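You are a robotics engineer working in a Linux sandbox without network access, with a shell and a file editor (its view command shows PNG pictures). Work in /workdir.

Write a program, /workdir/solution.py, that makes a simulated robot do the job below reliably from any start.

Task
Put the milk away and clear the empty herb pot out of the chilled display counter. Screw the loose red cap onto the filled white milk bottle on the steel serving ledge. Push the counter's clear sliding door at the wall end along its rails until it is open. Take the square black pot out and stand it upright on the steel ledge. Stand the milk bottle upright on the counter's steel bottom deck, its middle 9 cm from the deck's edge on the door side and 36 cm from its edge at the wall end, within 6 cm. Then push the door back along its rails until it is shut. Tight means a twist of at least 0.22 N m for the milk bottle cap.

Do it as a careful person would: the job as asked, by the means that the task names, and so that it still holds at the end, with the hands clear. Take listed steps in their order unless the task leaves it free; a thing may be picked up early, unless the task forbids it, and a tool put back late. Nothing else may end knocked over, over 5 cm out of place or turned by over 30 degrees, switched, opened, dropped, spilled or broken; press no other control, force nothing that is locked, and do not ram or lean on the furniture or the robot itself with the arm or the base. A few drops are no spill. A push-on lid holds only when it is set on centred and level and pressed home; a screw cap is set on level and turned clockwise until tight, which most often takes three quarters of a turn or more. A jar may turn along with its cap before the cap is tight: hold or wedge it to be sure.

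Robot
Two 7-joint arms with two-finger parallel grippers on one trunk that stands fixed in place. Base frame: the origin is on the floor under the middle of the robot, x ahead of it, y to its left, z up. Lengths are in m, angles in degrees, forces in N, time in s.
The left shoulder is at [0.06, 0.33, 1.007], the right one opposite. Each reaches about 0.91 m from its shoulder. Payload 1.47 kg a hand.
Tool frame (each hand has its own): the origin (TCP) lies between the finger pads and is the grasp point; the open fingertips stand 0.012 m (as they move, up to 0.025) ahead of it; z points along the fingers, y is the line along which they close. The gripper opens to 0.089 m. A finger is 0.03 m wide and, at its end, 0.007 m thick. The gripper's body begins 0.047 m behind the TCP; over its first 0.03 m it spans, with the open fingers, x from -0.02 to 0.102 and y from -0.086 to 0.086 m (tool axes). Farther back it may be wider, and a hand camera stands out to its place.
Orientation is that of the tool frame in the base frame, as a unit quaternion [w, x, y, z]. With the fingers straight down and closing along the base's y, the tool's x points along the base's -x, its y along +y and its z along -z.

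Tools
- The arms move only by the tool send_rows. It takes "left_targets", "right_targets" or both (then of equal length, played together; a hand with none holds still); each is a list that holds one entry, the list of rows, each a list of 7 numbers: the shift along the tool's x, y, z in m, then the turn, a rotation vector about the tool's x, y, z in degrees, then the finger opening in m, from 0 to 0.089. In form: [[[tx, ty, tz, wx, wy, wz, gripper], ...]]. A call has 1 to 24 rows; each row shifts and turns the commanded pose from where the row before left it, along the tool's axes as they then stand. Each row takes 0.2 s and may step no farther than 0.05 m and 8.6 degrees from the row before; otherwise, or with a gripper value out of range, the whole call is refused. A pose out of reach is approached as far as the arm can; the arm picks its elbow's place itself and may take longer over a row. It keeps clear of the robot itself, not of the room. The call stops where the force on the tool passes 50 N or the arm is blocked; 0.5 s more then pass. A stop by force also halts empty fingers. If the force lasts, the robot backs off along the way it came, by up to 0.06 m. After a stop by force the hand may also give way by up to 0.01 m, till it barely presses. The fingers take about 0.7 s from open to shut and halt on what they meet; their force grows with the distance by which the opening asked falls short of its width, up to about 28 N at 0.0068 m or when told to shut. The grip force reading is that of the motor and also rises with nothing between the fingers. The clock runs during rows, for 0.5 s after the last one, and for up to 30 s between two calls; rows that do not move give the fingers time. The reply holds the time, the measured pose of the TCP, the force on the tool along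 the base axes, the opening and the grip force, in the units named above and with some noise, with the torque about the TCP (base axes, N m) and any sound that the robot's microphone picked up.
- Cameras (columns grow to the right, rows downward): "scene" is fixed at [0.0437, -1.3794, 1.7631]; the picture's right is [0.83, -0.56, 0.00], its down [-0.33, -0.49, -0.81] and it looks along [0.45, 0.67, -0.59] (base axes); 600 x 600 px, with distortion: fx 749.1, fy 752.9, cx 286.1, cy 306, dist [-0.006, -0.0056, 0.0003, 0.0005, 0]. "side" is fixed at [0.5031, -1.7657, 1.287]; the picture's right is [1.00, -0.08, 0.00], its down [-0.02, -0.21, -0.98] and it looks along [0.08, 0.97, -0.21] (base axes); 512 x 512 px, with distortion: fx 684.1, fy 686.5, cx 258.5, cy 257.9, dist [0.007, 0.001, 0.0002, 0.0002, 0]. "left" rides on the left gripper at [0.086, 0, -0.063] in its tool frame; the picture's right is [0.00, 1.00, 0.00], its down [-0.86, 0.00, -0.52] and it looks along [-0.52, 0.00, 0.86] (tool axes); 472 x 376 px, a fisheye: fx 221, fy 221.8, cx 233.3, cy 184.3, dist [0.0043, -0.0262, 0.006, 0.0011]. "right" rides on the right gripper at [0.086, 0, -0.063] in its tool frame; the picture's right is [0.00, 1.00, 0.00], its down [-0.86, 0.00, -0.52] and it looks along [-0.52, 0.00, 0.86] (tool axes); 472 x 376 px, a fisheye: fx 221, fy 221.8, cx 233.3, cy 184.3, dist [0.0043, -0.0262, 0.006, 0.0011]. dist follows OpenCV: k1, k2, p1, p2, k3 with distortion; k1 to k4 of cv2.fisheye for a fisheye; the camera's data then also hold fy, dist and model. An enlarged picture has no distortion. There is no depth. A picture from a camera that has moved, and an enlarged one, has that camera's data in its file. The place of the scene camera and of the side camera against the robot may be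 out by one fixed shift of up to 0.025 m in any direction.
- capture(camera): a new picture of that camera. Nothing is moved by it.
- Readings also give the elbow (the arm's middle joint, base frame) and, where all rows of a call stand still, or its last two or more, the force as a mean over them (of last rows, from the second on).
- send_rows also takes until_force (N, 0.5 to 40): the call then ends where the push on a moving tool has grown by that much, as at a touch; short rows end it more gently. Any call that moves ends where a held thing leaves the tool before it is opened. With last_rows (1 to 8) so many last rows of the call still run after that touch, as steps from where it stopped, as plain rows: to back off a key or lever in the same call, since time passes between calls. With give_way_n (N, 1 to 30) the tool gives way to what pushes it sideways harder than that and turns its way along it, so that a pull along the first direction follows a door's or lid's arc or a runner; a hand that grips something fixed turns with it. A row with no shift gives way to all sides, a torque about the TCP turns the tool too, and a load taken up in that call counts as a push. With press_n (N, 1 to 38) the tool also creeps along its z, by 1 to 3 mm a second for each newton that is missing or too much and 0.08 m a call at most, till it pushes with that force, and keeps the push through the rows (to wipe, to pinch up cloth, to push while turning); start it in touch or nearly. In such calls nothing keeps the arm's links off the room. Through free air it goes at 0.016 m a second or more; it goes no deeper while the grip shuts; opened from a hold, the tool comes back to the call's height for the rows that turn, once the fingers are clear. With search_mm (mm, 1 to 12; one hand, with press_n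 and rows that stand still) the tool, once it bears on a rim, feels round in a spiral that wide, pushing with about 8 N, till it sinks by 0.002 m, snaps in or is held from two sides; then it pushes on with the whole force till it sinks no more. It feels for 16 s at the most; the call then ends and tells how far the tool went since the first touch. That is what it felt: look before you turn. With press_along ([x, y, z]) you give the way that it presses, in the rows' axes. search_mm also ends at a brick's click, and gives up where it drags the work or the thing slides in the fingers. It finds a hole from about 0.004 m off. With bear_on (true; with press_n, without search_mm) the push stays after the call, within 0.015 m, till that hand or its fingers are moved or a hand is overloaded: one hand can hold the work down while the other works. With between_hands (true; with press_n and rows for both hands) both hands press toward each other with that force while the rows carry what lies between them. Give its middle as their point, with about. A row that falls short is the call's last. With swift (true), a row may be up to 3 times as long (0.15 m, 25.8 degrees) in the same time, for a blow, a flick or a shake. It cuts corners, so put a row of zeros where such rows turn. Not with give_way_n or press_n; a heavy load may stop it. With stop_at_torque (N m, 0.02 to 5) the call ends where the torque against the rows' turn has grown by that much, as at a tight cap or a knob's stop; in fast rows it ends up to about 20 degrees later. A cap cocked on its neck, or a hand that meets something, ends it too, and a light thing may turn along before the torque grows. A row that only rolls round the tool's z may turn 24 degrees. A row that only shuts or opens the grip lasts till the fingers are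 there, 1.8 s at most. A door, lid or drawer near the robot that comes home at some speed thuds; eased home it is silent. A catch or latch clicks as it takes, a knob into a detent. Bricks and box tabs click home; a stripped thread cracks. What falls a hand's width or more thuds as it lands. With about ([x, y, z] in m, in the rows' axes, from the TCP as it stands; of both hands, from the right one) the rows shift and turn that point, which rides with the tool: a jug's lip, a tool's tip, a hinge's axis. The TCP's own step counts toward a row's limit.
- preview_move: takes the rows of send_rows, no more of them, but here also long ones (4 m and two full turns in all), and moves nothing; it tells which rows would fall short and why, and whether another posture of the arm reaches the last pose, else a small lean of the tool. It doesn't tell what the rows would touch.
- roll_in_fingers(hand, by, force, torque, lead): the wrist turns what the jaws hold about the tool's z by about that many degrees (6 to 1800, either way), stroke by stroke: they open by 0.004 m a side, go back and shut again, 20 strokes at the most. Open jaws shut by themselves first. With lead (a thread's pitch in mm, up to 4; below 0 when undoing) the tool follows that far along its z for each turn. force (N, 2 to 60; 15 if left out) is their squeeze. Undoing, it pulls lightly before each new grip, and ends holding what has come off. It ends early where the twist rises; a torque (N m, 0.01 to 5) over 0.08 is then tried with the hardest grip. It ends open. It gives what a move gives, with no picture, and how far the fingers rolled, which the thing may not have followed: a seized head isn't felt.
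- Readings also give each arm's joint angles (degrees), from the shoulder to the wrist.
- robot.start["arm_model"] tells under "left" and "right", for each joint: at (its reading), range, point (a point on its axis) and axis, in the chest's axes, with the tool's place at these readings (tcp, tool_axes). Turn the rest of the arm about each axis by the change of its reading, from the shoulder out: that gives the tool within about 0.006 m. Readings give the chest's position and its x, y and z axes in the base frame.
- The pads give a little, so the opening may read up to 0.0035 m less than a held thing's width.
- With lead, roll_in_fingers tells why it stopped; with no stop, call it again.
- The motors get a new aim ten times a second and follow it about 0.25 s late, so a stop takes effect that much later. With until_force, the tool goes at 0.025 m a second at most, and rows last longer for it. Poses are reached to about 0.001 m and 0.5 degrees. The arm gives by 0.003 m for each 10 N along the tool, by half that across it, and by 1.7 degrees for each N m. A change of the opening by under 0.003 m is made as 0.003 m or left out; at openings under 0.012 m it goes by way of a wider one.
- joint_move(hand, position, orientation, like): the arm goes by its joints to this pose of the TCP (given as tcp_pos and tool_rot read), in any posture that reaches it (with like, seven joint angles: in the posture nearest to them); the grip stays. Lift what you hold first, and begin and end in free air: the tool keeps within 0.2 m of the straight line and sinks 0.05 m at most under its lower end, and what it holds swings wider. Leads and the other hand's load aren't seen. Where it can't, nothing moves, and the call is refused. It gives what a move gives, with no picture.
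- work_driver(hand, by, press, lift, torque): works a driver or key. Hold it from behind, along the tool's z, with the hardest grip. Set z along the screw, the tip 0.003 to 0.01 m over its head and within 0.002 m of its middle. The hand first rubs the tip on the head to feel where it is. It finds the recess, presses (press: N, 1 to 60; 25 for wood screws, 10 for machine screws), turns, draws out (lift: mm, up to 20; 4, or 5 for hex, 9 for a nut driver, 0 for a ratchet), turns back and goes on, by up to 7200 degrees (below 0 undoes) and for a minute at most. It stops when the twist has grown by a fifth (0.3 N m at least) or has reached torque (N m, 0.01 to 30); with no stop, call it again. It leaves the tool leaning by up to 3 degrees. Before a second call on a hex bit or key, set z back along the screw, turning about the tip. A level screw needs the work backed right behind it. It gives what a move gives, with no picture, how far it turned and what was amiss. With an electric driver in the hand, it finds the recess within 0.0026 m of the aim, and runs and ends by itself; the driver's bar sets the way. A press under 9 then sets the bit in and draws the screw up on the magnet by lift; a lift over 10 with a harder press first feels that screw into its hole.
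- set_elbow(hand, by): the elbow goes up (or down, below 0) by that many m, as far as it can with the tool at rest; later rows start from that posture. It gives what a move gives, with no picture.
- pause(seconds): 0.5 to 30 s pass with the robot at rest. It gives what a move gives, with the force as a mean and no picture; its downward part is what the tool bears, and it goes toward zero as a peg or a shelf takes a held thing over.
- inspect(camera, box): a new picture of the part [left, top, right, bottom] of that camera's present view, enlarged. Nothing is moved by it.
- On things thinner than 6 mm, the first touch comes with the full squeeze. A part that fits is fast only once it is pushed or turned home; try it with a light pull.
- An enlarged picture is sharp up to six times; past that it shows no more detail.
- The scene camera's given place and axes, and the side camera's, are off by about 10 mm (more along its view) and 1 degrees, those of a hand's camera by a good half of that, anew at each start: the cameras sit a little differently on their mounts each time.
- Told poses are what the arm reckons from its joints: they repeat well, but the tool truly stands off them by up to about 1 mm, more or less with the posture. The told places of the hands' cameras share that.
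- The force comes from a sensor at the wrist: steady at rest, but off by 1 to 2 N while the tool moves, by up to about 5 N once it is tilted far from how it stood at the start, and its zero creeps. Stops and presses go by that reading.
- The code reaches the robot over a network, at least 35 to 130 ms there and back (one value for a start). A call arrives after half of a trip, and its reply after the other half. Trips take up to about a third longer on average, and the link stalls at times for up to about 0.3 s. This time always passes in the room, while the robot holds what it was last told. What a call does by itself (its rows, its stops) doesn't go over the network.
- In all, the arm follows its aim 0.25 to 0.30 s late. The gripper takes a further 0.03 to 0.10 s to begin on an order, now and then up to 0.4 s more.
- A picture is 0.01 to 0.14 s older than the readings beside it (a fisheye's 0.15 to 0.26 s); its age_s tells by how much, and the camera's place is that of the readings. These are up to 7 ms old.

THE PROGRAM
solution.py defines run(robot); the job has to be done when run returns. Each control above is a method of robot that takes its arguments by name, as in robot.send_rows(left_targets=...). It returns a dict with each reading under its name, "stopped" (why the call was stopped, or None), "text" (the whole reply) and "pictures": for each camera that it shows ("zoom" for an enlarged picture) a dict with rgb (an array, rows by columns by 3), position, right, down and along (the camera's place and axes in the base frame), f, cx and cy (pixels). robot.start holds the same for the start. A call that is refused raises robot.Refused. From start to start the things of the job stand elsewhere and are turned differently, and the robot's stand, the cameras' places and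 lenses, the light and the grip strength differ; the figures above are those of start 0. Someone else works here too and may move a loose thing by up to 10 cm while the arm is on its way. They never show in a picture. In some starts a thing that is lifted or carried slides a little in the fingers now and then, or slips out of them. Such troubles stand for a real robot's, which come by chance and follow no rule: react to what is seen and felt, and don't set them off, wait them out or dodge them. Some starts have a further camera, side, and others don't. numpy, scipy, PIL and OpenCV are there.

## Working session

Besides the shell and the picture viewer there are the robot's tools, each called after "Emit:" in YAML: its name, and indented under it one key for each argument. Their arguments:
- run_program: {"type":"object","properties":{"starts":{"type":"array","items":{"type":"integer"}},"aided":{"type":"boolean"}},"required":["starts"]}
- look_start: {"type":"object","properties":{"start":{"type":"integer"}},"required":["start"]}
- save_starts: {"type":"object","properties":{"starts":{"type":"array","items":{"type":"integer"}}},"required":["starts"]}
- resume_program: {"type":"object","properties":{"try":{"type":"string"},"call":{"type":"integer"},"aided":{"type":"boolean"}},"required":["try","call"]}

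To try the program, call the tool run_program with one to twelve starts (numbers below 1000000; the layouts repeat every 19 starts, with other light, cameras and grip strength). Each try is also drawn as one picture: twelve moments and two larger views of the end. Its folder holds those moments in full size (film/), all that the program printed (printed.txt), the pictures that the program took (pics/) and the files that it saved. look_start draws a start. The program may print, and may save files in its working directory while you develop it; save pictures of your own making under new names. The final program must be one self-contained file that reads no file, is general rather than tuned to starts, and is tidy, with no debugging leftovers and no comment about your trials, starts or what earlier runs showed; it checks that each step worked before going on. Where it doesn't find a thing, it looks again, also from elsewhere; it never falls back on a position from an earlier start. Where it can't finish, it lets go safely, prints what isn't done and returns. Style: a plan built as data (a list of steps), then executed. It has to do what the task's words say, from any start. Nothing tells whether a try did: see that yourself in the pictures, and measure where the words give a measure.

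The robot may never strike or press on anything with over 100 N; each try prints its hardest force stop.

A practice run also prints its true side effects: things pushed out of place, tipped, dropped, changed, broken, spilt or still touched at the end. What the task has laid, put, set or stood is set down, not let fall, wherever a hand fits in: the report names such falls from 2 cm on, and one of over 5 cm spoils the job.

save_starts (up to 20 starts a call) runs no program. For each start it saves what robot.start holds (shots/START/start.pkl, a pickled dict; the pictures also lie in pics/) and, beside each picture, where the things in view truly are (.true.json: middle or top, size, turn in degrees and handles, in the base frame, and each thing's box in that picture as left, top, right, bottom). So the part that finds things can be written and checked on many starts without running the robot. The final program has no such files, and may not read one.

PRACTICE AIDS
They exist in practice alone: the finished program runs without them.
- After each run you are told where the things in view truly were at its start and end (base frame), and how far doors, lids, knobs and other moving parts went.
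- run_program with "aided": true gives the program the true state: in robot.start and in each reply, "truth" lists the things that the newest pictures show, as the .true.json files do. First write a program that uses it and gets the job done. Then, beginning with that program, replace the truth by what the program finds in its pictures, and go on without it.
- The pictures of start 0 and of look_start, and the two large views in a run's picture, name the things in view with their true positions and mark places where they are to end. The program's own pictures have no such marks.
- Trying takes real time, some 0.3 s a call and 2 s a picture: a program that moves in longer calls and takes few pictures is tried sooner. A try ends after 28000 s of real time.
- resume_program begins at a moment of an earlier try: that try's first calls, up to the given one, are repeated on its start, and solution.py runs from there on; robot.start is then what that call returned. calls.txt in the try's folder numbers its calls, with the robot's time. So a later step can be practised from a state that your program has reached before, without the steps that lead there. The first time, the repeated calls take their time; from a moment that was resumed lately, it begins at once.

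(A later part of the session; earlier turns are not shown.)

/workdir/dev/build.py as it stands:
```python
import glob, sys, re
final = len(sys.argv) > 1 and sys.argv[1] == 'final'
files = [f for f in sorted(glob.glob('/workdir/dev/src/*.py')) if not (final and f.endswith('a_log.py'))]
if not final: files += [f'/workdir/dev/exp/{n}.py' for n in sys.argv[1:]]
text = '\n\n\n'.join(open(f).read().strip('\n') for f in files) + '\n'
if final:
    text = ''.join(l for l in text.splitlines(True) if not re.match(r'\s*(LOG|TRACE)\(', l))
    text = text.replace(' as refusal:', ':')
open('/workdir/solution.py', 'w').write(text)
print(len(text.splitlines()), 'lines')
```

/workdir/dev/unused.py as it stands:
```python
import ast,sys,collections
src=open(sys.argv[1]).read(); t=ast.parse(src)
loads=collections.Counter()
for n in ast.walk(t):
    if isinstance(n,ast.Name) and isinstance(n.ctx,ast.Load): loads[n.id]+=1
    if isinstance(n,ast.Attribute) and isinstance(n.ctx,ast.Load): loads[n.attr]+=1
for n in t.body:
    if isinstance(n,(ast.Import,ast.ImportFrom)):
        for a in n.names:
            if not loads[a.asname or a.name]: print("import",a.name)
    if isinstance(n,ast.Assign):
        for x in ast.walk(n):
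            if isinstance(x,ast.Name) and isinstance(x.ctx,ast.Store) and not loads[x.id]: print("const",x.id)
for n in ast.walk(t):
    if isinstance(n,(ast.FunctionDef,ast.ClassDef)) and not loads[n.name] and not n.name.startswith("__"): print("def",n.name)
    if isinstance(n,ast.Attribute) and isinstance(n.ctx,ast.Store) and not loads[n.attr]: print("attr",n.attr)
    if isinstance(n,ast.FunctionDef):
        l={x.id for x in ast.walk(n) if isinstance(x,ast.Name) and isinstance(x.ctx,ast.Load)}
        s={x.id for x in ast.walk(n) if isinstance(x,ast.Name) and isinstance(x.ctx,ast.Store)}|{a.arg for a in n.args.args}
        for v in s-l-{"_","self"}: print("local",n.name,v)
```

Emit:
run_program:
  starts: [1,4,8,11,14,17]

```text
start 1: the program ran to its end; ended at 406 s after 256 calls; force stops 0; side effects: none; picture: runs/022_start1/film.png
truly, at the start (base frame, m): milk bottle middle [0.628, -0.067, 0.825], turned -71.0 degrees; wall end sliding door middle [0.824, 0.051, 0.964], slid to 0.0 (shut 0.0, open 0.54); square herb pot middle [0.871, 0.176, 0.755], turned 11.0 degrees; steel serving ledge top [0.605, -0.263, 0.71], turned 0.0 degrees; display counter deck top [0.98, -0.263, 0.68], turned 0.0 degrees
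truly, at the end (base frame, m): milk bottle middle [0.853, -0.03, 0.795], turned -87.0 degrees; wall end sliding door middle [0.824, 0.051, 0.964], slid to -0.0 (shut 0.0, open 0.54); square herb pot middle [0.605, 0.268, 0.785], turned 38.0 degrees; steel serving ledge top [0.605, -0.263, 0.71], turned 0.0 degrees; display counter deck top [0.98, -0.263, 0.68], turned 0.0 degrees
truly, parts that move: wall end sliding door slides from 0 (shut) to 540 (open) mm: 0 at the start, 0 to 539.5 on the way, -0 at the end; aisle end sliding door slides from 0 (shut) to 540 (open) mm: 0 at the start, 0 to 0 on the way, 0 at the end; swing stopper turns from 0 (shut) to 125 (open) degrees: 116.4 at the start, 116.4 to 116.4 on the way, 116.4 at the end; swing stopper turns from 0 (shut) to 125 (open) degrees: 115.4 at the start, 115.4 to 115.4 on the way, 115.4 at the end; swing stopper turns from 0 (shut) to 125 (open) degrees: 120.4 at the start, 120.4 to 120.4 on the way, 120.4 at the end
belief moved cap [-0.001 -0.09   0.   ]
belief moved bottle [-0.035  0.048  0.   ]
belief moved pot [-0.035  0.044  0.   ]
belief moved bottle [-0.02  -0.065  0.   ]

start 4: the program ran to its end; ended at 404 s after 253 calls; force stops 0; side effects: none; picture: runs/022_start4/film.png
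truly, at the start (base frame, m): milk bottle middle [0.536, -0.118, 0.825], turned 163.0 degrees; wall end sliding door middle [0.774, -0.049, 0.964], slid to 0.0 (shut 0.0, open 0.54); square herb pot middle [0.798, -0.147, 0.755], turned -176.0 degrees; steel serving ledge top [0.555, -0.363, 0.71], turned 0.0 degrees; display counter deck top [0.93, -0.363, 0.68], turned 0.0 degrees
truly, at the end (base frame, m): milk bottle middle [0.803, -0.134, 0.795], turned -179.0 degrees; wall end sliding door middle [0.774, -0.049, 0.964], slid to -0.0 (shut 0.0, open 0.54); square herb pot middle [0.555, 0.162, 0.785], turned -156.0 degrees; steel serving ledge top [0.555, -0.363, 0.71], turned 0.0 degrees; display counter deck top [0.93, -0.363, 0.68], turned 0.0 degrees; plastic tub middle [0.656, 0.665, 1.022], turned 62.0 degrees
truly, parts that move: wall end sliding door slides from 0 (shut) to 540 (open) mm: 0 at the start, 0 to 539.5 on the way, -0 at the end; aisle end sliding door slides from 0 (shut) to 540 (open) mm: 0 at the start, 0 to 0 on the way, 0 at the end; swing stopper turns from 0 (shut) to 125 (open) degrees: 116.4 at the start, 116.4 to 116.4 on the way, 116.4 at the end; swing stopper turns from 0 (shut) to 125 (open) degrees: 115.4 at the start, 115.4 to 115.4 on the way, 115.4 at the end; swing stopper turns from 0 (shut) to 125 (open) degrees: 120.4 at the start, 120.4 to 120.4 on the way, 120.4 at the end
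belief moved cap [0.035 0.041 0.   ]
belief moved bottle [0.042 0.043 0.   ]
belief moved pot [0.002 0.075 0.   ]
belief moved bottle [-0.    -0.053  0.   ]

start 8: the program ran to its end; ended at 429 s after 266 calls; force stops 0; side effects: none; picture: runs/022_start8/film.png
truly, at the start (base frame, m): milk bottle middle [0.575, -0.098, 0.825], turned 110.0 degrees; wall end sliding door middle [0.774, 0.001, 0.964], slid to 0.0 (shut 0.0, open 0.54); square herb pot middle [0.869, 0.021, 0.755], turned -141.0 degrees; steel serving ledge top [0.555, -0.312, 0.71], turned 0.0 degrees; display counter deck top [0.93, -0.312, 0.68], turned 0.0 degrees; milk bottle cap middle [0.55, -0.25, 0.718], turned 0.0 degrees
truly, at the end (base frame, m): milk bottle middle [0.804, -0.081, 0.795], turned 124.0 degrees; wall end sliding door middle [0.774, 0.001, 0.964], slid to -0.0 (shut 0.0, open 0.54); square herb pot middle [0.552, 0.218, 0.785], turned -149.0 degrees; steel serving ledge top [0.555, -0.312, 0.71], turned 0.0 degrees; display counter deck top [0.93, -0.312, 0.68], turned 0.0 degrees
truly, parts that move: wall end sliding door slides from 0 (shut) to 540 (open) mm: 0 at the start, 0 to 539.5 on the way, -0 at the end; aisle end sliding door slides from 0 (shut) to 540 (open) mm: 0 at the start, 0 to 0 on the way, 0 at the end; swing stopper turns from 0 (shut) to 125 (open) degrees: 120.4 at the start, 115.4 to 120.4 on the way, 120.4 at the end
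belief moved cap [ 0.023 -0.046  0.   ]
belief moved bottle [-0.001  0.093  0.   ]
belief moved pot [-0.032  0.095  0.   ]
belief moved bottle [-0.032 -0.088  0.   ]

start 11: the program ran to its end; ended at 398 s after 254 calls; force stops 0; side effects: none; picture: runs/022_start11/film.png
truly, at the start (base frame, m): milk bottle middle [0.545, -0.125, 0.825], turned -17.0 degrees; wall end sliding door middle [0.774, -0.049, 0.964], slid to 0.0 (shut 0.0, open 0.54); square herb pot middle [0.818, -0.129, 0.755], turned 66.0 degrees; steel serving ledge top [0.555, -0.363, 0.71], turned 0.0 degrees; display counter deck top [0.93, -0.363, 0.68], turned 0.0 degrees; milk bottle cap middle [0.55, -0.3, 0.718], turned 0.0 degrees
truly, at the end (base frame, m): milk bottle middle [0.802, -0.137, 0.795], turned 15.0 degrees; wall end sliding door middle [0.774, -0.049, 0.964], slid to -0.0 (shut 0.0, open 0.54); square herb pot middle [0.553, 0.16, 0.785], turned 90.0 degrees; steel serving ledge top [0.555, -0.363, 0.71], turned 0.0 degrees; display counter deck top [0.93, -0.363, 0.68], turned 0.0 degrees; plastic tub middle [0.656, 0.665, 1.022], turned 62.0 degrees
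truly, parts that move: wall end sliding door slides from 0 (shut) to 540 (open) mm: 0 at the start, 0 to 539.5 on the way, -0 at the end; aisle end sliding door slides from 0 (shut) to 540 (open) mm: 0 at the start, 0 to 0 on the way, 0 at the end; swing stopper turns from 0 (shut) to 125 (open) degrees: 116.4 at the start, 116.4 to 116.4 on the way, 116.4 at the end; swing stopper turns from 0 (shut) to 125 (open) degrees: 115.4 at the start, 115.4 to 115.4 on the way, 115.4 at the end; swing stopper turns from 0 (shut) to 125 (open) degrees: 120.4 at the start, 120.4 to 120.4 on the way, 120.4 at the end
belief moved cap [ 0.031 -0.089  0.   ]
belief moved bottle [ 0.002 -0.094  0.   ]
belief moved pot [-0.042  0.059  0.   ]
belief moved bottle [-0.015 -0.059  0.   ]

start 14: the program ran to its end; ended at 377 s after 245 calls; force stops 0; side effects: none; picture: runs/022_start14/film.png
truly, at the start (base frame, m): milk bottle middle [0.543, -0.088, 0.825], turned -43.0 degrees; wall end sliding door middle [0.774, 0.051, 0.964], slid to 0.0 (shut 0.0, open 0.54); square herb pot middle [0.743, -0.026, 0.755], turned -105.0 degrees; steel serving ledge top [0.555, -0.263, 0.71], turned 0.0 degrees; display counter deck top [0.93, -0.263, 0.68], turned 0.0 degrees
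truly, at the end (base frame, m): milk bottle middle [0.803, -0.032, 0.795], turned -45.0 degrees; wall end sliding door middle [0.774, 0.051, 0.964], slid to -0.0 (shut 0.0, open 0.54); square herb pot middle [0.543, 0.254, 0.785], turned -53.0 degrees; steel serving ledge top [0.555, -0.263, 0.71], turned 0.0 degrees; display counter deck top [0.93, -0.263, 0.68], turned 0.0 degrees
truly, parts that move: wall end sliding door slides from 0 (shut) to 540 (open) mm: 0 at the start, 0 to 539.5 on the way, -0 at the end; aisle end sliding door slides from 0 (shut) to 540 (open) mm: 0 at the start, 0 to 0 on the way, 0 at the end; counter power switch turns from -10 (shut) to 10 (open) degrees: 10 at the start, 10 to 10 on the way, 10 at the end; counter light switch turns from -10 (shut) to 10 (open) degrees: 10 at the start, 10 to 10 on the way, 10 at the end; swing stopper turns from 0 (shut) to 125 (open) degrees: 116.4 at the start, 116.4 to 116.4 on the way, 116.4 at the end; swing stopper turns from 0 (shut) to 125 (open) degrees: 115.4 at the start, 115.4 to 115.4 on the way, 115.4 at the end; swing stopper turns from 0 (shut) to 125 (open) degrees: 120.4 at the start, 120.4 to 120.4 on the way, 120.4 at the end; swing stopper turns from 0 (shut) to 125 (open) degrees: 116.4 at the start, 116.4 to 116.4 on the way, 116.4 at the end
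belief moved cap [ 0.025 -0.075  0.   ]
belief moved bottle [-0.004 -0.061  0.   ]
belief moved pot [ 0.085 -0.037  0.   ]
belief moved bottle [0.043 0.057 0.   ]

start 17: the program ran to its end; ended at 408 s after 258 calls; force stops 0; side effects: none; picture: runs/022_start17/film.png
truly, at the start (base frame, m): milk bottle middle [0.527, -0.123, 0.825], turned -69.0 degrees; wall end sliding door middle [0.774, 0.001, 0.964], slid to 0.0 (shut 0.0, open 0.54); square herb pot middle [0.756, -0.013, 0.755], turned 119.0 degrees; steel serving ledge top [0.555, -0.312, 0.71], turned 0.0 degrees; display counter deck top [0.93, -0.312, 0.68], turned 0.0 degrees; milk bottle cap middle [0.55, -0.25, 0.718], turned 0.0 degrees
truly, at the end (base frame, m): milk bottle middle [0.804, -0.086, 0.795], turned -56.0 degrees; wall end sliding door middle [0.774, 0.001, 0.964], slid to -0.0 (shut 0.0, open 0.54); square herb pot middle [0.553, 0.212, 0.785], turned 123.0 degrees; steel serving ledge top [0.555, -0.312, 0.71], turned 0.0 degrees; display counter deck top [0.93, -0.312, 0.68], turned 0.0 degrees
truly, parts that move: wall end sliding door slides from 0 (shut) to 540 (open) mm: 0 at the start, 0 to 539.5 on the way, -0 at the end; aisle end sliding door slides from 0 (shut) to 540 (open) mm: 0 at the start, 0 to 0 on the way, 0 at the end; swing stopper turns from 0 (shut) to 125 (open) degrees: 116.4 at the start, 116.4 to 116.4 on the way, 116.4 at the end; swing stopper turns from 0 (shut) to 125 (open) degrees: 115.4 at the start, 115.4 to 115.4 on the way, 115.4 at the end; swing stopper turns from 0 (shut) to 125 (open) degrees: 120.4 at the start, 120.4 to 120.4 on the way, 120.4 at the end; swing stopper turns from 0 (shut) to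 125 (open) degrees: 116.4 at the start, 116.4 to 116.4 on the way, 116.4 at the end
belief moved cap [-0.01  -0.065  0.   ]
belief moved bottle [0.029 0.066 0.   ]
belief moved pot [0.07  0.006 0.   ]
belief moved bottle [0.063 0.055 0.   ]
```

```bash
cd /workdir; python dev/build.py final; python -m py_compile solution.py && echo compiled; python dev/unused.py solution.py; awk 'length>120' solution.py | wc -l; grep -n -i "LOG(\|TRACE(\|truth\|open(\|pickle\|aided\|start [0-9]" solution.py; cp solution.py dev/solution_final_a.py; md5sum solution.py
```

```text
1898 lines
compiled
def run
0
185:        return np.log(self.colours(blur).mean(0) + 12)
453:def trace(view, image, points, reach):
489:        edges = trace(view, image, points + x, span)
576:    image = np.log(view.colours()[0] + 12)
8fdef15bf138e4c30eaa80ccaa80cb84  solution.py
```

Emit:
run_program:
  starts: [200,201,202,203,204,205,206,207,208,209,210,211]

```text
start 200: the program ran to its end; ended at 314 s after 196 calls; force stops 0; side effects: none; picture: runs/023_start200/film.png
truly, at the start (base frame, m): milk bottle middle [0.535, -0.099, 0.825], turned 152.0 degrees; wall end sliding door middle [0.774, 0.051, 0.964], slid to 0.0 (shut 0.0, open 0.54); square herb pot middle [0.839, 0.171, 0.755], turned -69.0 degrees; steel serving ledge top [0.555, -0.263, 0.71], turned 0.0 degrees; display counter deck top [0.93, -0.263, 0.68], turned 0.0 degrees
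truly, at the end (base frame, m): milk bottle middle [0.804, -0.032, 0.795], turned 152.0 degrees; wall end sliding door middle [0.774, 0.051, 0.964], slid to -0.0 (shut 0.0, open 0.54); square herb pot middle [0.557, 0.266, 0.785], turned -53.0 degrees; steel serving ledge top [0.555, -0.263, 0.71], turned 0.0 degrees; display counter deck top [0.93, -0.263, 0.68], turned 0.0 degrees
truly, parts that move: wall end sliding door slides from 0 (shut) to 540 (open) mm: 0 at the start, 0 to 539.5 on the way, -0 at the end; aisle end sliding door slides from 0 (shut) to 540 (open) mm: 0 at the start, 0 to 0 on the way, 0 at the end; counter power switch turns from -10 (shut) to 10 (open) degrees: 10 at the start, 10 to 10 on the way, 10 at the end; counter light switch turns from -10 (shut) to 10 (open) degrees: 10 at the start, 10 to 10 on the way, 10 at the end; swing stopper turns from 0 (shut) to 125 (open) degrees: 116.4 at the start, 116.4 to 116.4 on the way, 116.4 at the end; swing stopper turns from 0 (shut) to 125 (open) degrees: 115.4 at the start, 115.4 to 115.4 on the way, 115.4 at the end; swing stopper turns from 0 (shut) to 125 (open) degrees: 120.4 at the start, 120.4 to 120.4 on the way, 120.4 at the end; swing stopper turns from 0 (shut) to 125 (open) degrees: 116.4 at the start, 116.4 to 116.4 on the way, 116.4 at the end
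Done: find the counter
Done: find the cap and the bottle
Done: screw the cap onto the milk bottle
Done: see that the capped bottle stands
Done: push the door open
Done: stand the herb pot on the ledge
Done: stand the milk on the deck
Done: push the door shut
Done: see that the pot still stands on the ledge
Done: take the hands clear

start 201: the program ran to its end; ended at 369 s after 225 calls; force stops 0; side effects: none; picture: runs/023_start201/film.png
truly, at the start (base frame, m): milk bottle middle [0.545, -0.125, 0.825], turned -17.0 degrees; wall end sliding door middle [0.774, -0.049, 0.964], slid to 0.0 (shut 0.0, open 0.54); square herb pot middle [0.818, -0.129, 0.755], turned 66.0 degrees; steel serving ledge top [0.555, -0.363, 0.71], turned 0.0 degrees; display counter deck top [0.93, -0.363, 0.68], turned 0.0 degrees
truly, at the end (base frame, m): milk bottle middle [0.799, -0.131, 0.795], turned 8.0 degrees; wall end sliding door middle [0.774, -0.049, 0.964], slid to -0.0 (shut 0.0, open 0.54); square herb pot middle [0.551, 0.163, 0.785], turned 91.0 degrees; steel serving ledge top [0.555, -0.363, 0.71], turned 0.0 degrees; display counter deck top [0.93, -0.363, 0.68], turned 0.0 degrees; plastic tub middle [0.656, 0.665, 1.022], turned 62.0 degrees
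truly, parts that move: wall end sliding door slides from 0 (shut) to 540 (open) mm: 0 at the start, 0 to 539.5 on the way, -0 at the end; aisle end sliding door slides from 0 (shut) to 540 (open) mm: 0 at the start, 0 to 0 on the way, 0 at the end; swing stopper turns from 0 (shut) to 125 (open) degrees: 116.4 at the start, 116.4 to 116.4 on the way, 116.4 at the end; swing stopper turns from 0 (shut) to 125 (open) degrees: 115.4 at the start, 115.4 to 115.4 on the way, 115.4 at the end; swing stopper turns from 0 (shut) to 125 (open) degrees: 120.4 at the start, 120.4 to 120.4 on the way, 120.4 at the end
Done: find the counter
Done: find the cap and the bottle
Done: screw the cap onto the milk bottle
Done: see that the capped bottle stands
Done: push the door open
Done: stand the herb pot on the ledge
Done: stand the milk on the deck
Done: push the door shut
Done: see that the pot still stands on the ledge
Done: take the hands clear

start 202: the program ran to its end; ended at 332 s after 207 calls; force stops 0; side effects: none; picture: runs/023_start202/film.png
truly, at the start (base frame, m): milk bottle middle [0.523, -0.098, 0.825], turned 7.0 degrees; wall end sliding door middle [0.774, 0.051, 0.964], slid to 0.0 (shut 0.0, open 0.54); square herb pot middle [0.774, 0.129, 0.755], turned -18.0 degrees; steel serving ledge top [0.555, -0.263, 0.71], turned 0.0 degrees; display counter deck top [0.93, -0.263, 0.68], turned 0.0 degrees; milk bottle cap middle [0.55, -0.2, 0.718], turned 0.0 degrees
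truly, at the end (base frame, m): milk bottle middle [0.803, -0.034, 0.795], turned 24.0 degrees; wall end sliding door middle [0.774, 0.051, 0.964], slid to -0.0 (shut 0.0, open 0.54); square herb pot middle [0.556, 0.263, 0.785], turned -28.0 degrees; steel serving ledge top [0.555, -0.263, 0.71], turned 0.0 degrees; display counter deck top [0.93, -0.263, 0.68], turned 0.0 degrees
truly, parts that move: wall end sliding door slides from 0 (shut) to 540 (open) mm: 0 at the start, 0 to 539.5 on the way, -0 at the end; aisle end sliding door slides from 0 (shut) to 540 (open) mm: 0 at the start, 0 to 0 on the way, 0 at the end; swing stopper turns from 0 (shut) to 125 (open) degrees: 116.4 at the start, 116.4 to 116.4 on the way, 116.4 at the end; swing stopper turns from 0 (shut) to 125 (open) degrees: 115.4 at the start, 115.4 to 115.4 on the way, 115.4 at the end; swing stopper turns from 0 (shut) to 125 (open) degrees: 116.4 at the start, 116.4 to 116.4 on the way, 116.4 at the end
Done: find the counter
Done: find the cap and the bottle
Done: screw the cap onto the milk bottle
Done: see that the capped bottle stands
Done: push the door open
Done: stand the herb pot on the ledge
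Done: stand the milk on the deck
Done: push the door shut
Done: see that the pot still stands on the ledge
Done: take the hands clear

start 203: the program ran to its end; ended at 440 s after 273 calls; force stops 0; side effects: none; picture: runs/023_start203/film.png
truly, at the start (base frame, m): milk bottle middle [0.538, 0.238, 0.825], turned -157.0 degrees; wall end sliding door middle [0.582, 0.513, 0.964], slid to 0.0 (shut 0.0, open 0.54); square herb pot middle [0.685, 0.597, 0.755], turned -48.0 degrees; steel serving ledge top [0.649, 0.136, 0.71], turned 45.0 degrees; display counter deck top [0.914, 0.401, 0.68], turned 45.0 degrees; small flatbread sandwich middle [0.693, 0.654, 0.954]; steel sandwich tray middle [0.674, 0.776, 0.947], turned 48.0 degrees
truly, at the end (base frame, m): milk bottle middle [0.659, 0.478, 0.795], turned 141.0 degrees; wall end sliding door middle [0.582, 0.513, 0.964], slid to -0.0 (shut 0.0, open 0.54); square herb pot middle [0.705, 0.08, 0.785], turned -113.0 degrees; steel serving ledge top [0.649, 0.136, 0.71], turned 45.0 degrees; display counter deck top [0.914, 0.401, 0.68], turned 45.0 degrees; milk bottle cap middle [0.659, 0.478, 0.905], turned 75.0 degrees
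truly, parts that move: wall end sliding door slides from 0 (shut) to 540 (open) mm: 0 at the start, 0 to 539.5 on the way, -0 at the end; aisle end sliding door slides from 0 (shut) to 540 (open) mm: 0 at the start, 0 to 0 on the way, 0 at the end; swing stopper turns from 0 (shut) to 125 (open) degrees: 116.4 at the start, 116.4 to 116.4 on the way, 116.4 at the end; swing stopper turns from 0 (shut) to 125 (open) degrees: 115.4 at the start, 115.4 to 115.4 on the way, 115.4 at the end; swing stopper turns from 0 (shut) to 125 (open) degrees: 120.4 at the start, 120.4 to 120.4 on the way, 120.4 at the end; counter thermostat dial turns from 0 (shut) to 180 (open) degrees: 60 at the start, 60 to 60 on the way, 60 at the end
Done: find the counter
Done: find the cap and the bottle
Trouble: the left arm does not get to its place.
Done: screw the cap onto the milk bottle
Done: see that the capped bottle stands
Done: push the door open
Done: stand the herb pot on the ledge
Done: stand the milk on the deck
Done: push the door shut
Done: see that the pot still stands on the ledge
Done: take the hands clear

start 204: the program ran to its end; ended at 375 s after 217 calls; force stops 0; side effects: none; picture: runs/023_start204/film.png
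truly, at the start (base frame, m): milk bottle middle [0.543, -0.088, 0.825], turned -43.0 degrees; wall end sliding door middle [0.774, 0.051, 0.964], slid to 0.0 (shut 0.0, open 0.54); square herb pot middle [0.743, -0.026, 0.755], turned -105.0 degrees; steel serving ledge top [0.555, -0.263, 0.71], turned 0.0 degrees; display counter deck top [0.93, -0.263, 0.68], turned 0.0 degrees; milk bottle cap middle [0.55, -0.2, 0.718], turned 0.0 degrees
truly, at the end (base frame, m): milk bottle middle [0.803, -0.031, 0.795], turned -42.0 degrees; wall end sliding door middle [0.774, 0.051, 0.964], slid to -0.0 (shut 0.0, open 0.54); square herb pot middle [0.558, 0.265, 0.785], turned -117.0 degrees; steel serving ledge top [0.555, -0.263, 0.71], turned 0.0 degrees; display counter deck top [0.93, -0.263, 0.68], turned 0.0 degrees
truly, parts that move: wall end sliding door slides from 0 (shut) to 540 (open) mm: 0 at the start, 0 to 539.5 on the way, -0 at the end; aisle end sliding door slides from 0 (shut) to 540 (open) mm: 0 at the start, 0 to 0 on the way, 0 at the end; swing stopper turns from 0 (shut) to 125 (open) degrees: 116.4 at the start, 116.4 to 116.4 on the way, 116.4 at the end; swing stopper turns from 0 (shut) to 125 (open) degrees: 115.4 at the start, 115.4 to 115.4 on the way, 115.4 at the end; swing stopper turns from 0 (shut) to 125 (open) degrees: 120.4 at the start, 120.4 to 120.4 on the way, 120.4 at the end; swing stopper turns from 0 (shut) to 125 (open) degrees: 116.4 at the start, 116.4 to 116.4 on the way, 116.4 at the end
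Done: find the counter
Done: find the cap and the bottle
Done: screw the cap onto the milk bottle
Done: see that the capped bottle stands
Done: push the door open
Done: stand the herb pot on the ledge
Done: stand the milk on the deck
Done: push the door shut
Done: see that the pot still stands on the ledge
Done: take the hands clear

start 205: the program ran to its end; ended at 325 s after 204 calls; force stops 0; side effects: none; picture: runs/023_start205/film.png
truly, at the start (base frame, m): milk bottle middle [0.564, -0.089, 0.825], turned 92.0 degrees; wall end sliding door middle [0.774, 0.051, 0.964], slid to 0.0 (shut 0.0, open 0.54); square herb pot middle [0.857, 0.077, 0.755], turned 97.0 degrees; steel serving ledge top [0.555, -0.263, 0.71], turned 0.0 degrees; display counter deck top [0.93, -0.263, 0.68], turned 0.0 degrees; milk bottle cap middle [0.55, -0.2, 0.718], turned 0.0 degrees
truly, at the end (base frame, m): milk bottle middle [0.803, -0.034, 0.795], turned 91.0 degrees; wall end sliding door middle [0.774, 0.051, 0.964], slid to -0.0 (shut 0.0, open 0.54); square herb pot middle [0.56, 0.264, 0.785], turned 129.0 degrees; steel serving ledge top [0.555, -0.263, 0.71], turned 0.0 degrees; display counter deck top [0.93, -0.263, 0.68], turned 0.0 degrees
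truly, parts that move: wall end sliding door slides from 0 (shut) to 540 (open) mm: 0 at the start, 0 to 539.5 on the way, -0 at the end; aisle end sliding door slides from 0 (shut) to 540 (open) mm: 0 at the start, 0 to 0 on the way, 0 at the end; swing stopper turns from 0 (shut) to 125 (open) degrees: 116.4 at the start, 116.4 to 116.4 on the way, 116.4 at the end; swing stopper turns from 0 (shut) to 125 (open) degrees: 115.4 at the start, 115.4 to 115.4 on the way, 115.4 at the end; swing stopper turns from 0 (shut) to 125 (open) degrees: 116.4 at the start, 116.4 to 116.4 on the way, 116.4 at the end; swing stopper turns from 0 (shut) to 125 (open) degrees: 116.4 at the start, 116.4 to 116.4 on the way, 116.4 at the end
Done: find the counter
Done: find the cap and the bottle
Done: screw the cap onto the milk bottle
Done: see that the capped bottle stands
Done: push the door open
Done: stand the herb pot on the ledge
Done: stand the milk on the deck
Done: push the door shut
Done: see that the pot still stands on the ledge
Done: take the hands clear

start 206: the program ran to its end; ended at 422 s after 264 calls; force stops 0; side effects: none; picture: runs/023_start206/film.png
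truly, at the start (base frame, m): milk bottle middle [0.556, -0.04, 0.825], turned -110.0 degrees; wall end sliding door middle [0.774, 0.001, 0.964], slid to 0.0 (shut 0.0, open 0.54); square herb pot middle [0.843, 0.247, 0.755], turned 141.0 degrees; steel serving ledge top [0.555, -0.312, 0.71], turned 0.0 degrees; display counter deck top [0.93, -0.312, 0.68], turned 0.0 degrees
truly, at the end (base frame, m): milk bottle middle [0.803, -0.08, 0.795], turned -103.0 degrees; wall end sliding door middle [0.774, 0.001, 0.964], slid to -0.0 (shut 0.0, open 0.54); square herb pot middle [0.556, 0.217, 0.785], turned 140.0 degrees; steel serving ledge top [0.555, -0.312, 0.71], turned 0.0 degrees; display counter deck top [0.93, -0.312, 0.68], turned 0.0 degrees
truly, parts that move: wall end sliding door slides from 0 (shut) to 540 (open) mm: 0 at the start, 0 to 539.5 on the way, -0 at the end; aisle end sliding door slides from 0 (shut) to 540 (open) mm: 0 at the start, 0 to 0 on the way, 0 at the end; counter power switch turns from -10 (shut) to 10 (open) degrees: 10 at the start, 10 to 10 on the way, 10 at the end; counter light switch turns from -10 (shut) to 10 (open) degrees: 10 at the start, 10 to 10 on the way, 10 at the end; swing stopper turns from 0 (shut) to 125 (open) degrees: 116.4 at the start, 116.4 to 116.4 on the way, 116.4 at the end; swing stopper turns from 0 (shut) to 125 (open) degrees: 115.4 at the start, 115.4 to 115.4 on the way, 115.4 at the end; swing stopper turns from 0 (shut) to 125 (open) degrees: 120.4 at the start, 120.4 to 120.4 on the way, 120.4 at the end; swing stopper turns from 0 (shut) to 125 (open) degrees: 116.4 at the start, 116.4 to 116.4 on the way, 116.4 at the end
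Done: find the counter
Done: find the cap and the bottle
Done: screw the cap onto the milk bottle
Done: see that the capped bottle stands
Done: push the door open
Done: stand the herb pot on the ledge
Done: stand the milk on the deck
Done: push the door shut
Done: see that the pot still stands on the ledge
Done: take the hands clear

start 207: the program ran to its end; ended at 384 s after 241 calls; force stops 0; side effects: none; picture: runs/023_start207/film.png
truly, at the start (base frame, m): milk bottle middle [0.527, -0.123, 0.825], turned -69.0 degrees; wall end sliding door middle [0.774, 0.001, 0.964], slid to 0.0 (shut 0.0, open 0.54); square herb pot middle [0.756, -0.013, 0.755], turned 119.0 degrees; steel serving ledge top [0.555, -0.312, 0.71], turned 0.0 degrees; display counter deck top [0.93, -0.312, 0.68], turned 0.0 degrees; milk bottle cap middle [0.55, -0.25, 0.718], turned 0.0 degrees
truly, at the end (base frame, m): milk bottle middle [0.801, -0.084, 0.795], turned -55.0 degrees; wall end sliding door middle [0.774, 0.001, 0.964], slid to -0.0 (shut 0.0, open 0.54); square herb pot middle [0.554, 0.208, 0.785], turned 122.0 degrees; steel serving ledge top [0.555, -0.312, 0.71], turned 0.0 degrees; display counter deck top [0.93, -0.312, 0.68], turned 0.0 degrees
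truly, parts that move: wall end sliding door slides from 0 (shut) to 540 (open) mm: 0 at the start, 0 to 539.5 on the way, -0 at the end; aisle end sliding door slides from 0 (shut) to 540 (open) mm: 0 at the start, 0 to 0 on the way, 0 at the end; counter power switch turns from -10 (shut) to 10 (open) degrees: 10 at the start, 10 to 10 on the way, 10 at the end; counter light switch turns from -10 (shut) to 10 (open) degrees: 10 at the start, 10 to 10 on the way, 10 at the end; swing stopper turns from 0 (shut) to 125 (open) degrees: 116.4 at the start, 116.4 to 116.4 on the way, 116.4 at the end; swing stopper turns from 0 (shut) to 125 (open) degrees: 115.4 at the start, 115.4 to 115.4 on the way, 115.4 at the end; swing stopper turns from 0 (shut) to 125 (open) degrees: 120.4 at the start, 120.4 to 120.4 on the way, 120.4 at the end; swing stopper turns from 0 (shut) to 125 (open) degrees: 116.4 at the start, 116.4 to 116.4 on the way, 116.4 at the end
Done: find the counter
Done: find the cap and the bottle
Done: screw the cap onto the milk bottle
Done: see that the capped bottle stands
Done: push the door open
Done: stand the herb pot on the ledge
Done: stand the milk on the deck
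Done: push the door shut
Done: see that the pot still stands on the ledge
Done: take the hands clear

start 208: the program ran to its end; ended at 368 s after 225 calls; force stops 0; side effects: none; picture: runs/023_start208/film.png
truly, at the start (base frame, m): milk bottle middle [0.581, -0.142, 0.825], turned -56.0 degrees; wall end sliding door middle [0.774, 0.001, 0.964], slid to 0.0 (shut 0.0, open 0.54); square herb pot middle [0.778, 0.074, 0.755], turned 24.0 degrees; steel serving ledge top [0.555, -0.312, 0.71], turned 0.0 degrees; display counter deck top [0.93, -0.312, 0.68], turned 0.0 degrees
truly, at the end (base frame, m): milk bottle middle [0.801, -0.084, 0.795], turned -56.0 degrees; wall end sliding door middle [0.774, 0.001, 0.964], slid to -0.0 (shut 0.0, open 0.54); square herb pot middle [0.554, 0.21, 0.785], turned 25.0 degrees; steel serving ledge top [0.555, -0.312, 0.71], turned 0.0 degrees; display counter deck top [0.93, -0.312, 0.68], turned 0.0 degrees
truly, parts that move: wall end sliding door slides from 0 (shut) to 540 (open) mm: 0 at the start, 0 to 539.5 on the way, -0 at the end; aisle end sliding door slides from 0 (shut) to 540 (open) mm: 0 at the start, 0 to 0 on the way, 0 at the end; counter power switch turns from -10 (shut) to 10 (open) degrees: 10 at the start, 10 to 10 on the way, 10 at the end; counter light switch turns from -10 (shut) to 10 (open) degrees: 10 at the start, 10 to 10 on the way, 10 at the end; swing stopper turns from 0 (shut) to 125 (open) degrees: 116.4 at the start, 116.4 to 116.4 on the way, 116.4 at the end; swing stopper turns from 0 (shut) to 125 (open) degrees: 115.4 at the start, 115.4 to 115.4 on the way, 115.4 at the end; swing stopper turns from 0 (shut) to 125 (open) degrees: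 120.4 at the start, 120.4 to 120.4 on the way, 120.4 at the end
Done: find the counter
Done: find the cap and the bottle
Done: screw the cap onto the milk bottle
Done: see that the capped bottle stands
Done: push the door open
Done: stand the herb pot on the ledge
Done: stand the milk on the deck
Done: push the door shut
Done: see that the pot still stands on the ledge
Done: take the hands clear

start 209: the program ran to its end; ended at 378 s after 226 calls; force stops 0; side effects: none; picture: runs/023_start209/film.png
truly, at the start (base frame, m): milk bottle middle [0.558, -0.043, 0.825], turned -79.0 degrees; wall end sliding door middle [0.774, 0.001, 0.964], slid to 0.0 (shut 0.0, open 0.54); square herb pot middle [0.849, 0.043, 0.755], turned -123.0 degrees; steel serving ledge top [0.555, -0.312, 0.71], turned 0.0 degrees; display counter deck top [0.93, -0.312, 0.68], turned 0.0 degrees
truly, at the end (base frame, m): milk bottle middle [0.806, -0.081, 0.795], turned -78.0 degrees; wall end sliding door middle [0.774, 0.001, 0.964], slid to -0.0 (shut 0.0, open 0.54); square herb pot middle [0.552, 0.217, 0.785], turned -123.0 degrees; steel serving ledge top [0.555, -0.312, 0.71], turned 0.0 degrees; display counter deck top [0.93, -0.312, 0.68], turned 0.0 degrees
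truly, parts that move: wall end sliding door slides from 0 (shut) to 540 (open) mm: 0 at the start, 0 to 539.5 on the way, -0 at the end; aisle end sliding door slides from 0 (shut) to 540 (open) mm: 0 at the start, 0 to 0 on the way, 0 at the end; swing stopper turns from 0 (shut) to 125 (open) degrees: 116.4 at the start, 116.4 to 116.4 on the way, 116.4 at the end; swing stopper turns from 0 (shut) to 125 (open) degrees: 115.4 at the start, 115.4 to 115.4 on the way, 115.4 at the end; swing stopper turns from 0 (shut) to 125 (open) degrees: 116.4 at the start, 116.4 to 116.4 on the way, 116.4 at the end
Done: find the counter
Done: find the cap and the bottle
Done: screw the cap onto the milk bottle
Done: see that the capped bottle stands
Done: push the door open
Done: stand the herb pot on the ledge
Done: stand the milk on the deck
Done: push the door shut
Done: see that the pot still stands on the ledge
Done: take the hands clear

start 210: the program ran to its end; ended at 383 s after 239 calls; force stops 0; side effects: none; picture: runs/023_start210/film.png
truly, at the start (base frame, m): milk bottle middle [0.628, -0.067, 0.825], turned -71.0 degrees; wall end sliding door middle [0.824, 0.051, 0.964], slid to 0.0 (shut 0.0, open 0.54); square herb pot middle [0.871, 0.176, 0.755], turned 11.0 degrees; steel serving ledge top [0.605, -0.263, 0.71], turned 0.0 degrees; display counter deck top [0.98, -0.263, 0.68], turned 0.0 degrees
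truly, at the end (base frame, m): milk bottle middle [0.853, -0.03, 0.795], turned -77.0 degrees; wall end sliding door middle [0.824, 0.051, 0.964], slid to -0.0 (shut 0.0, open 0.54); square herb pot middle [0.606, 0.268, 0.785], turned 39.0 degrees; steel serving ledge top [0.605, -0.263, 0.71], turned 0.0 degrees; display counter deck top [0.98, -0.263, 0.68], turned 0.0 degrees
truly, parts that move: wall end sliding door slides from 0 (shut) to 540 (open) mm: 0 at the start, 0 to 539.5 on the way, -0 at the end; aisle end sliding door slides from 0 (shut) to 540 (open) mm: 0 at the start, 0 to 0 on the way, 0 at the end; swing stopper turns from 0 (shut) to 125 (open) degrees: 116.4 at the start, 116.4 to 116.4 on the way, 116.4 at the end; swing stopper turns from 0 (shut) to 125 (open) degrees: 115.4 at the start, 115.4 to 115.4 on the way, 115.4 at the end; swing stopper turns from 0 (shut) to 125 (open) degrees: 120.4 at the start, 120.4 to 120.4 on the way, 120.4 at the end
Done: find the counter
Done: find the cap and the bottle
Done: screw the cap onto the milk bottle
Done: see that the capped bottle stands
Done: push the door open
Done: stand the herb pot on the ledge
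Done: stand the milk on the deck
Done: push the door shut
Done: see that the pot still stands on the ledge
Done: take the hands clear

start 211: the program ran to its end; ended at 386 s after 234 calls; force stops 0; side effects: none; picture: runs/023_start211/film.png
truly, at the start (base frame, m): milk bottle middle [0.533, -0.072, 0.825], turned -45.0 degrees; wall end sliding door middle [0.774, 0.001, 0.964], slid to 0.0 (shut 0.0, open 0.54); square herb pot middle [0.761, -0.06, 0.755], turned -164.0 degrees; steel serving ledge top [0.555, -0.312, 0.71], turned 0.0 degrees; display counter deck top [0.93, -0.312, 0.68], turned 0.0 degrees; milk bottle cap middle [0.55, -0.25, 0.718], turned 0.0 degrees
truly, at the end (base frame, m): milk bottle middle [0.805, -0.085, 0.795], turned -45.0 degrees; wall end sliding door middle [0.774, 0.001, 0.964], slid to -0.0 (shut 0.0, open 0.54); square herb pot middle [0.555, 0.214, 0.785], turned -149.0 degrees; steel serving ledge top [0.555, -0.312, 0.71], turned 0.0 degrees; display counter deck top [0.93, -0.312, 0.68], turned 0.0 degrees
truly, parts that move: wall end sliding door slides from 0 (shut) to 540 (open) mm: 0 at the start, 0 to 539.5 on the way, -0 at the end; aisle end sliding door slides from 0 (shut) to 540 (open) mm: 0 at the start, 0 to 0 on the way, 0 at the end; counter power switch turns from -10 (shut) to 10 (open) degrees: 10 at the start, 10 to 10 on the way, 10 at the end; counter light switch turns from -10 (shut) to 10 (open) degrees: 10 at the start, 10 to 10 on the way, 10 at the end; swing stopper turns from 0 (shut) to 125 (open) degrees: 116.4 at the start, 116.4 to 116.4 on the way, 116.4 at the end; swing stopper turns from 0 (shut) to 125 (open) degrees: 115.4 at the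 start, 115.4 to 115.4 on the way, 115.4 at the end; swing stopper turns from 0 (shut) to 125 (open) degrees: 120.4 at the start, 120.4 to 120.4 on the way, 120.4 at the end; swing stopper turns from 0 (shut) to 125 (open) degrees: 116.4 at the start, 116.4 to 116.4 on the way, 116.4 at the end
Done: find the counter
Done: find the cap and the bottle
Done: screw the cap onto the milk bottle
Done: see that the capped bottle stands
Done: push the door open
Done: stand the herb pot on the ledge
Done: stand the milk on the deck
Done: push the door shut
Done: see that the pot still stands on the ledge
Done: take the hands clear
```

View /workdir/runs/023_start203/film.png

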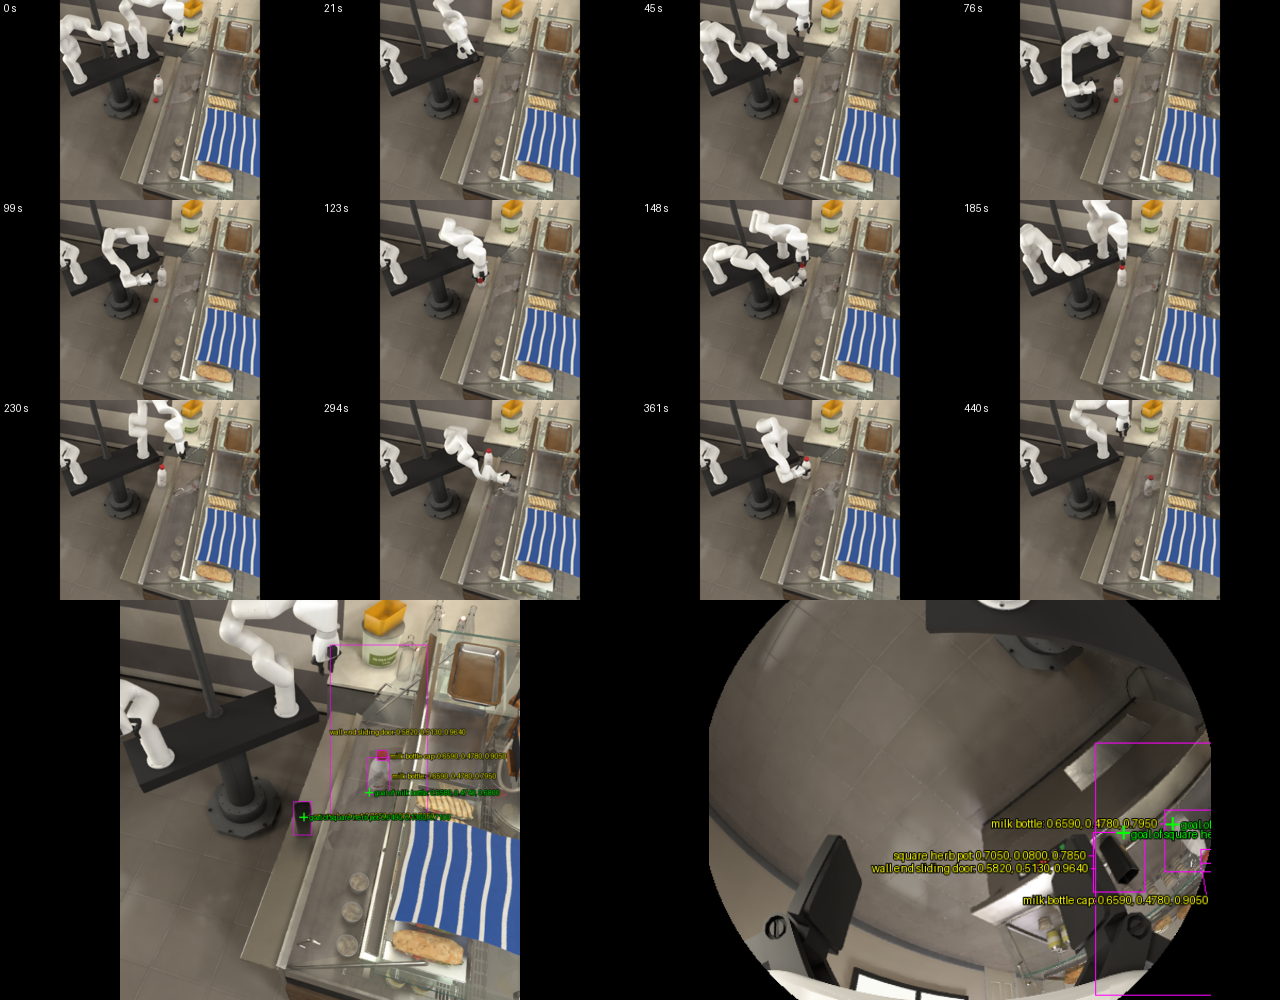

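```bash
cd /workdir; ls runs/023_start203; sed -n 40,130p runs/023_start203/calls.txt | cut -c1-170; grep -c . runs/023_start203/calls.txt; grep -il "refus\|thud\|left the tool" runs/023_start*/calls.txt
```

```text
calls.txt
film
film.png
pics
printed.txt
solution.py
40 42.6 s send_rows
41 42.7 s capture
42 42.8 s inspect
43 43.0 s inspect
44 45.2 s joint_move
45 46.8 s joint_move
46 47.8 s send_rows
47 47.9 s capture
48 48.0 s inspect
49 48.1 s capture
50 48.4 s inspect
51 48.6 s inspect
52 48.7 s capture
53 49.1 s inspect
54 51.6 s joint_move
55 53.3 s joint_move
56 54.4 s send_rows
57 54.4 s capture
58 54.5 s inspect
59 54.7 s capture
60 55.0 s inspect
61 55.1 s inspect
62 63.8 s joint_move
63 65.2 s joint_move
64 66.6 s joint_move
65 68.2 s joint_move
66 69.5 s joint_move
67 70.6 s joint_move
68 74.4 s joint_move
69 75.8 s joint_move
70 76.8 s send_rows
71 76.9 s inspect
72 82.2 s send_rows
73 82.2 s inspect
74 86.3 s send_rows
75 87.8 s send_rows
76 88.1 s capture
77 89.3 s send_rows
78 89.4 s capture
79 90.6 s send_rows
80 90.7 s capture
81 93.3 s send_rows
82 93.4 s capture
83 95.7 s send_rows
84 97.1 s send_rows
85 98.7 s send_rows
86 100.5 s send_rows
87 100.6 s inspect
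88 102.7 s joint_move
89 104.3 s joint_move
90 105.7 s send_rows
91 106.7 s send_rows
92 106.8 s inspect
93 110.5 s send_rows
94 113.9 s send_rows
95 114.0 s inspect
96 116.5 s send_rows
97 118.1 s send_rows
98 120.5 s send_rows
99 123.0 s send_rows
100 125.0 s send_rows
101 127.0 s send_rows
102 129.9 s joint_move
103 131.6 s joint_move
104 133.4 s joint_move
105 134.4 s send_rows
106 134.5 s inspect
107 139.8 s send_rows
108 139.9 s inspect
109 143.6 s send_rows
110 145.0 s send_rows
111 146.1 s send_rows
112 146.1 s inspect
113 146.3 s inspect
114 148.1 s send_rows
115 150.8 s send_rows
116 156.2 s send_rows
117 161.6 s send_rows
118 165.5 s send_rows
119 166.5 s send_rows
120 167.6 s send_rows
121 168.6 s send_rows
122 169.6 s send_rows
123 170.7 s send_rows
124 171.7 s send_rows
125 172.7 s send_rows
126 174.8 s send_rows
127 176.2 s send_rows
128 177.7 s send_rows
129 180.1 s send_rows
130 182.1 s send_rows
269
```

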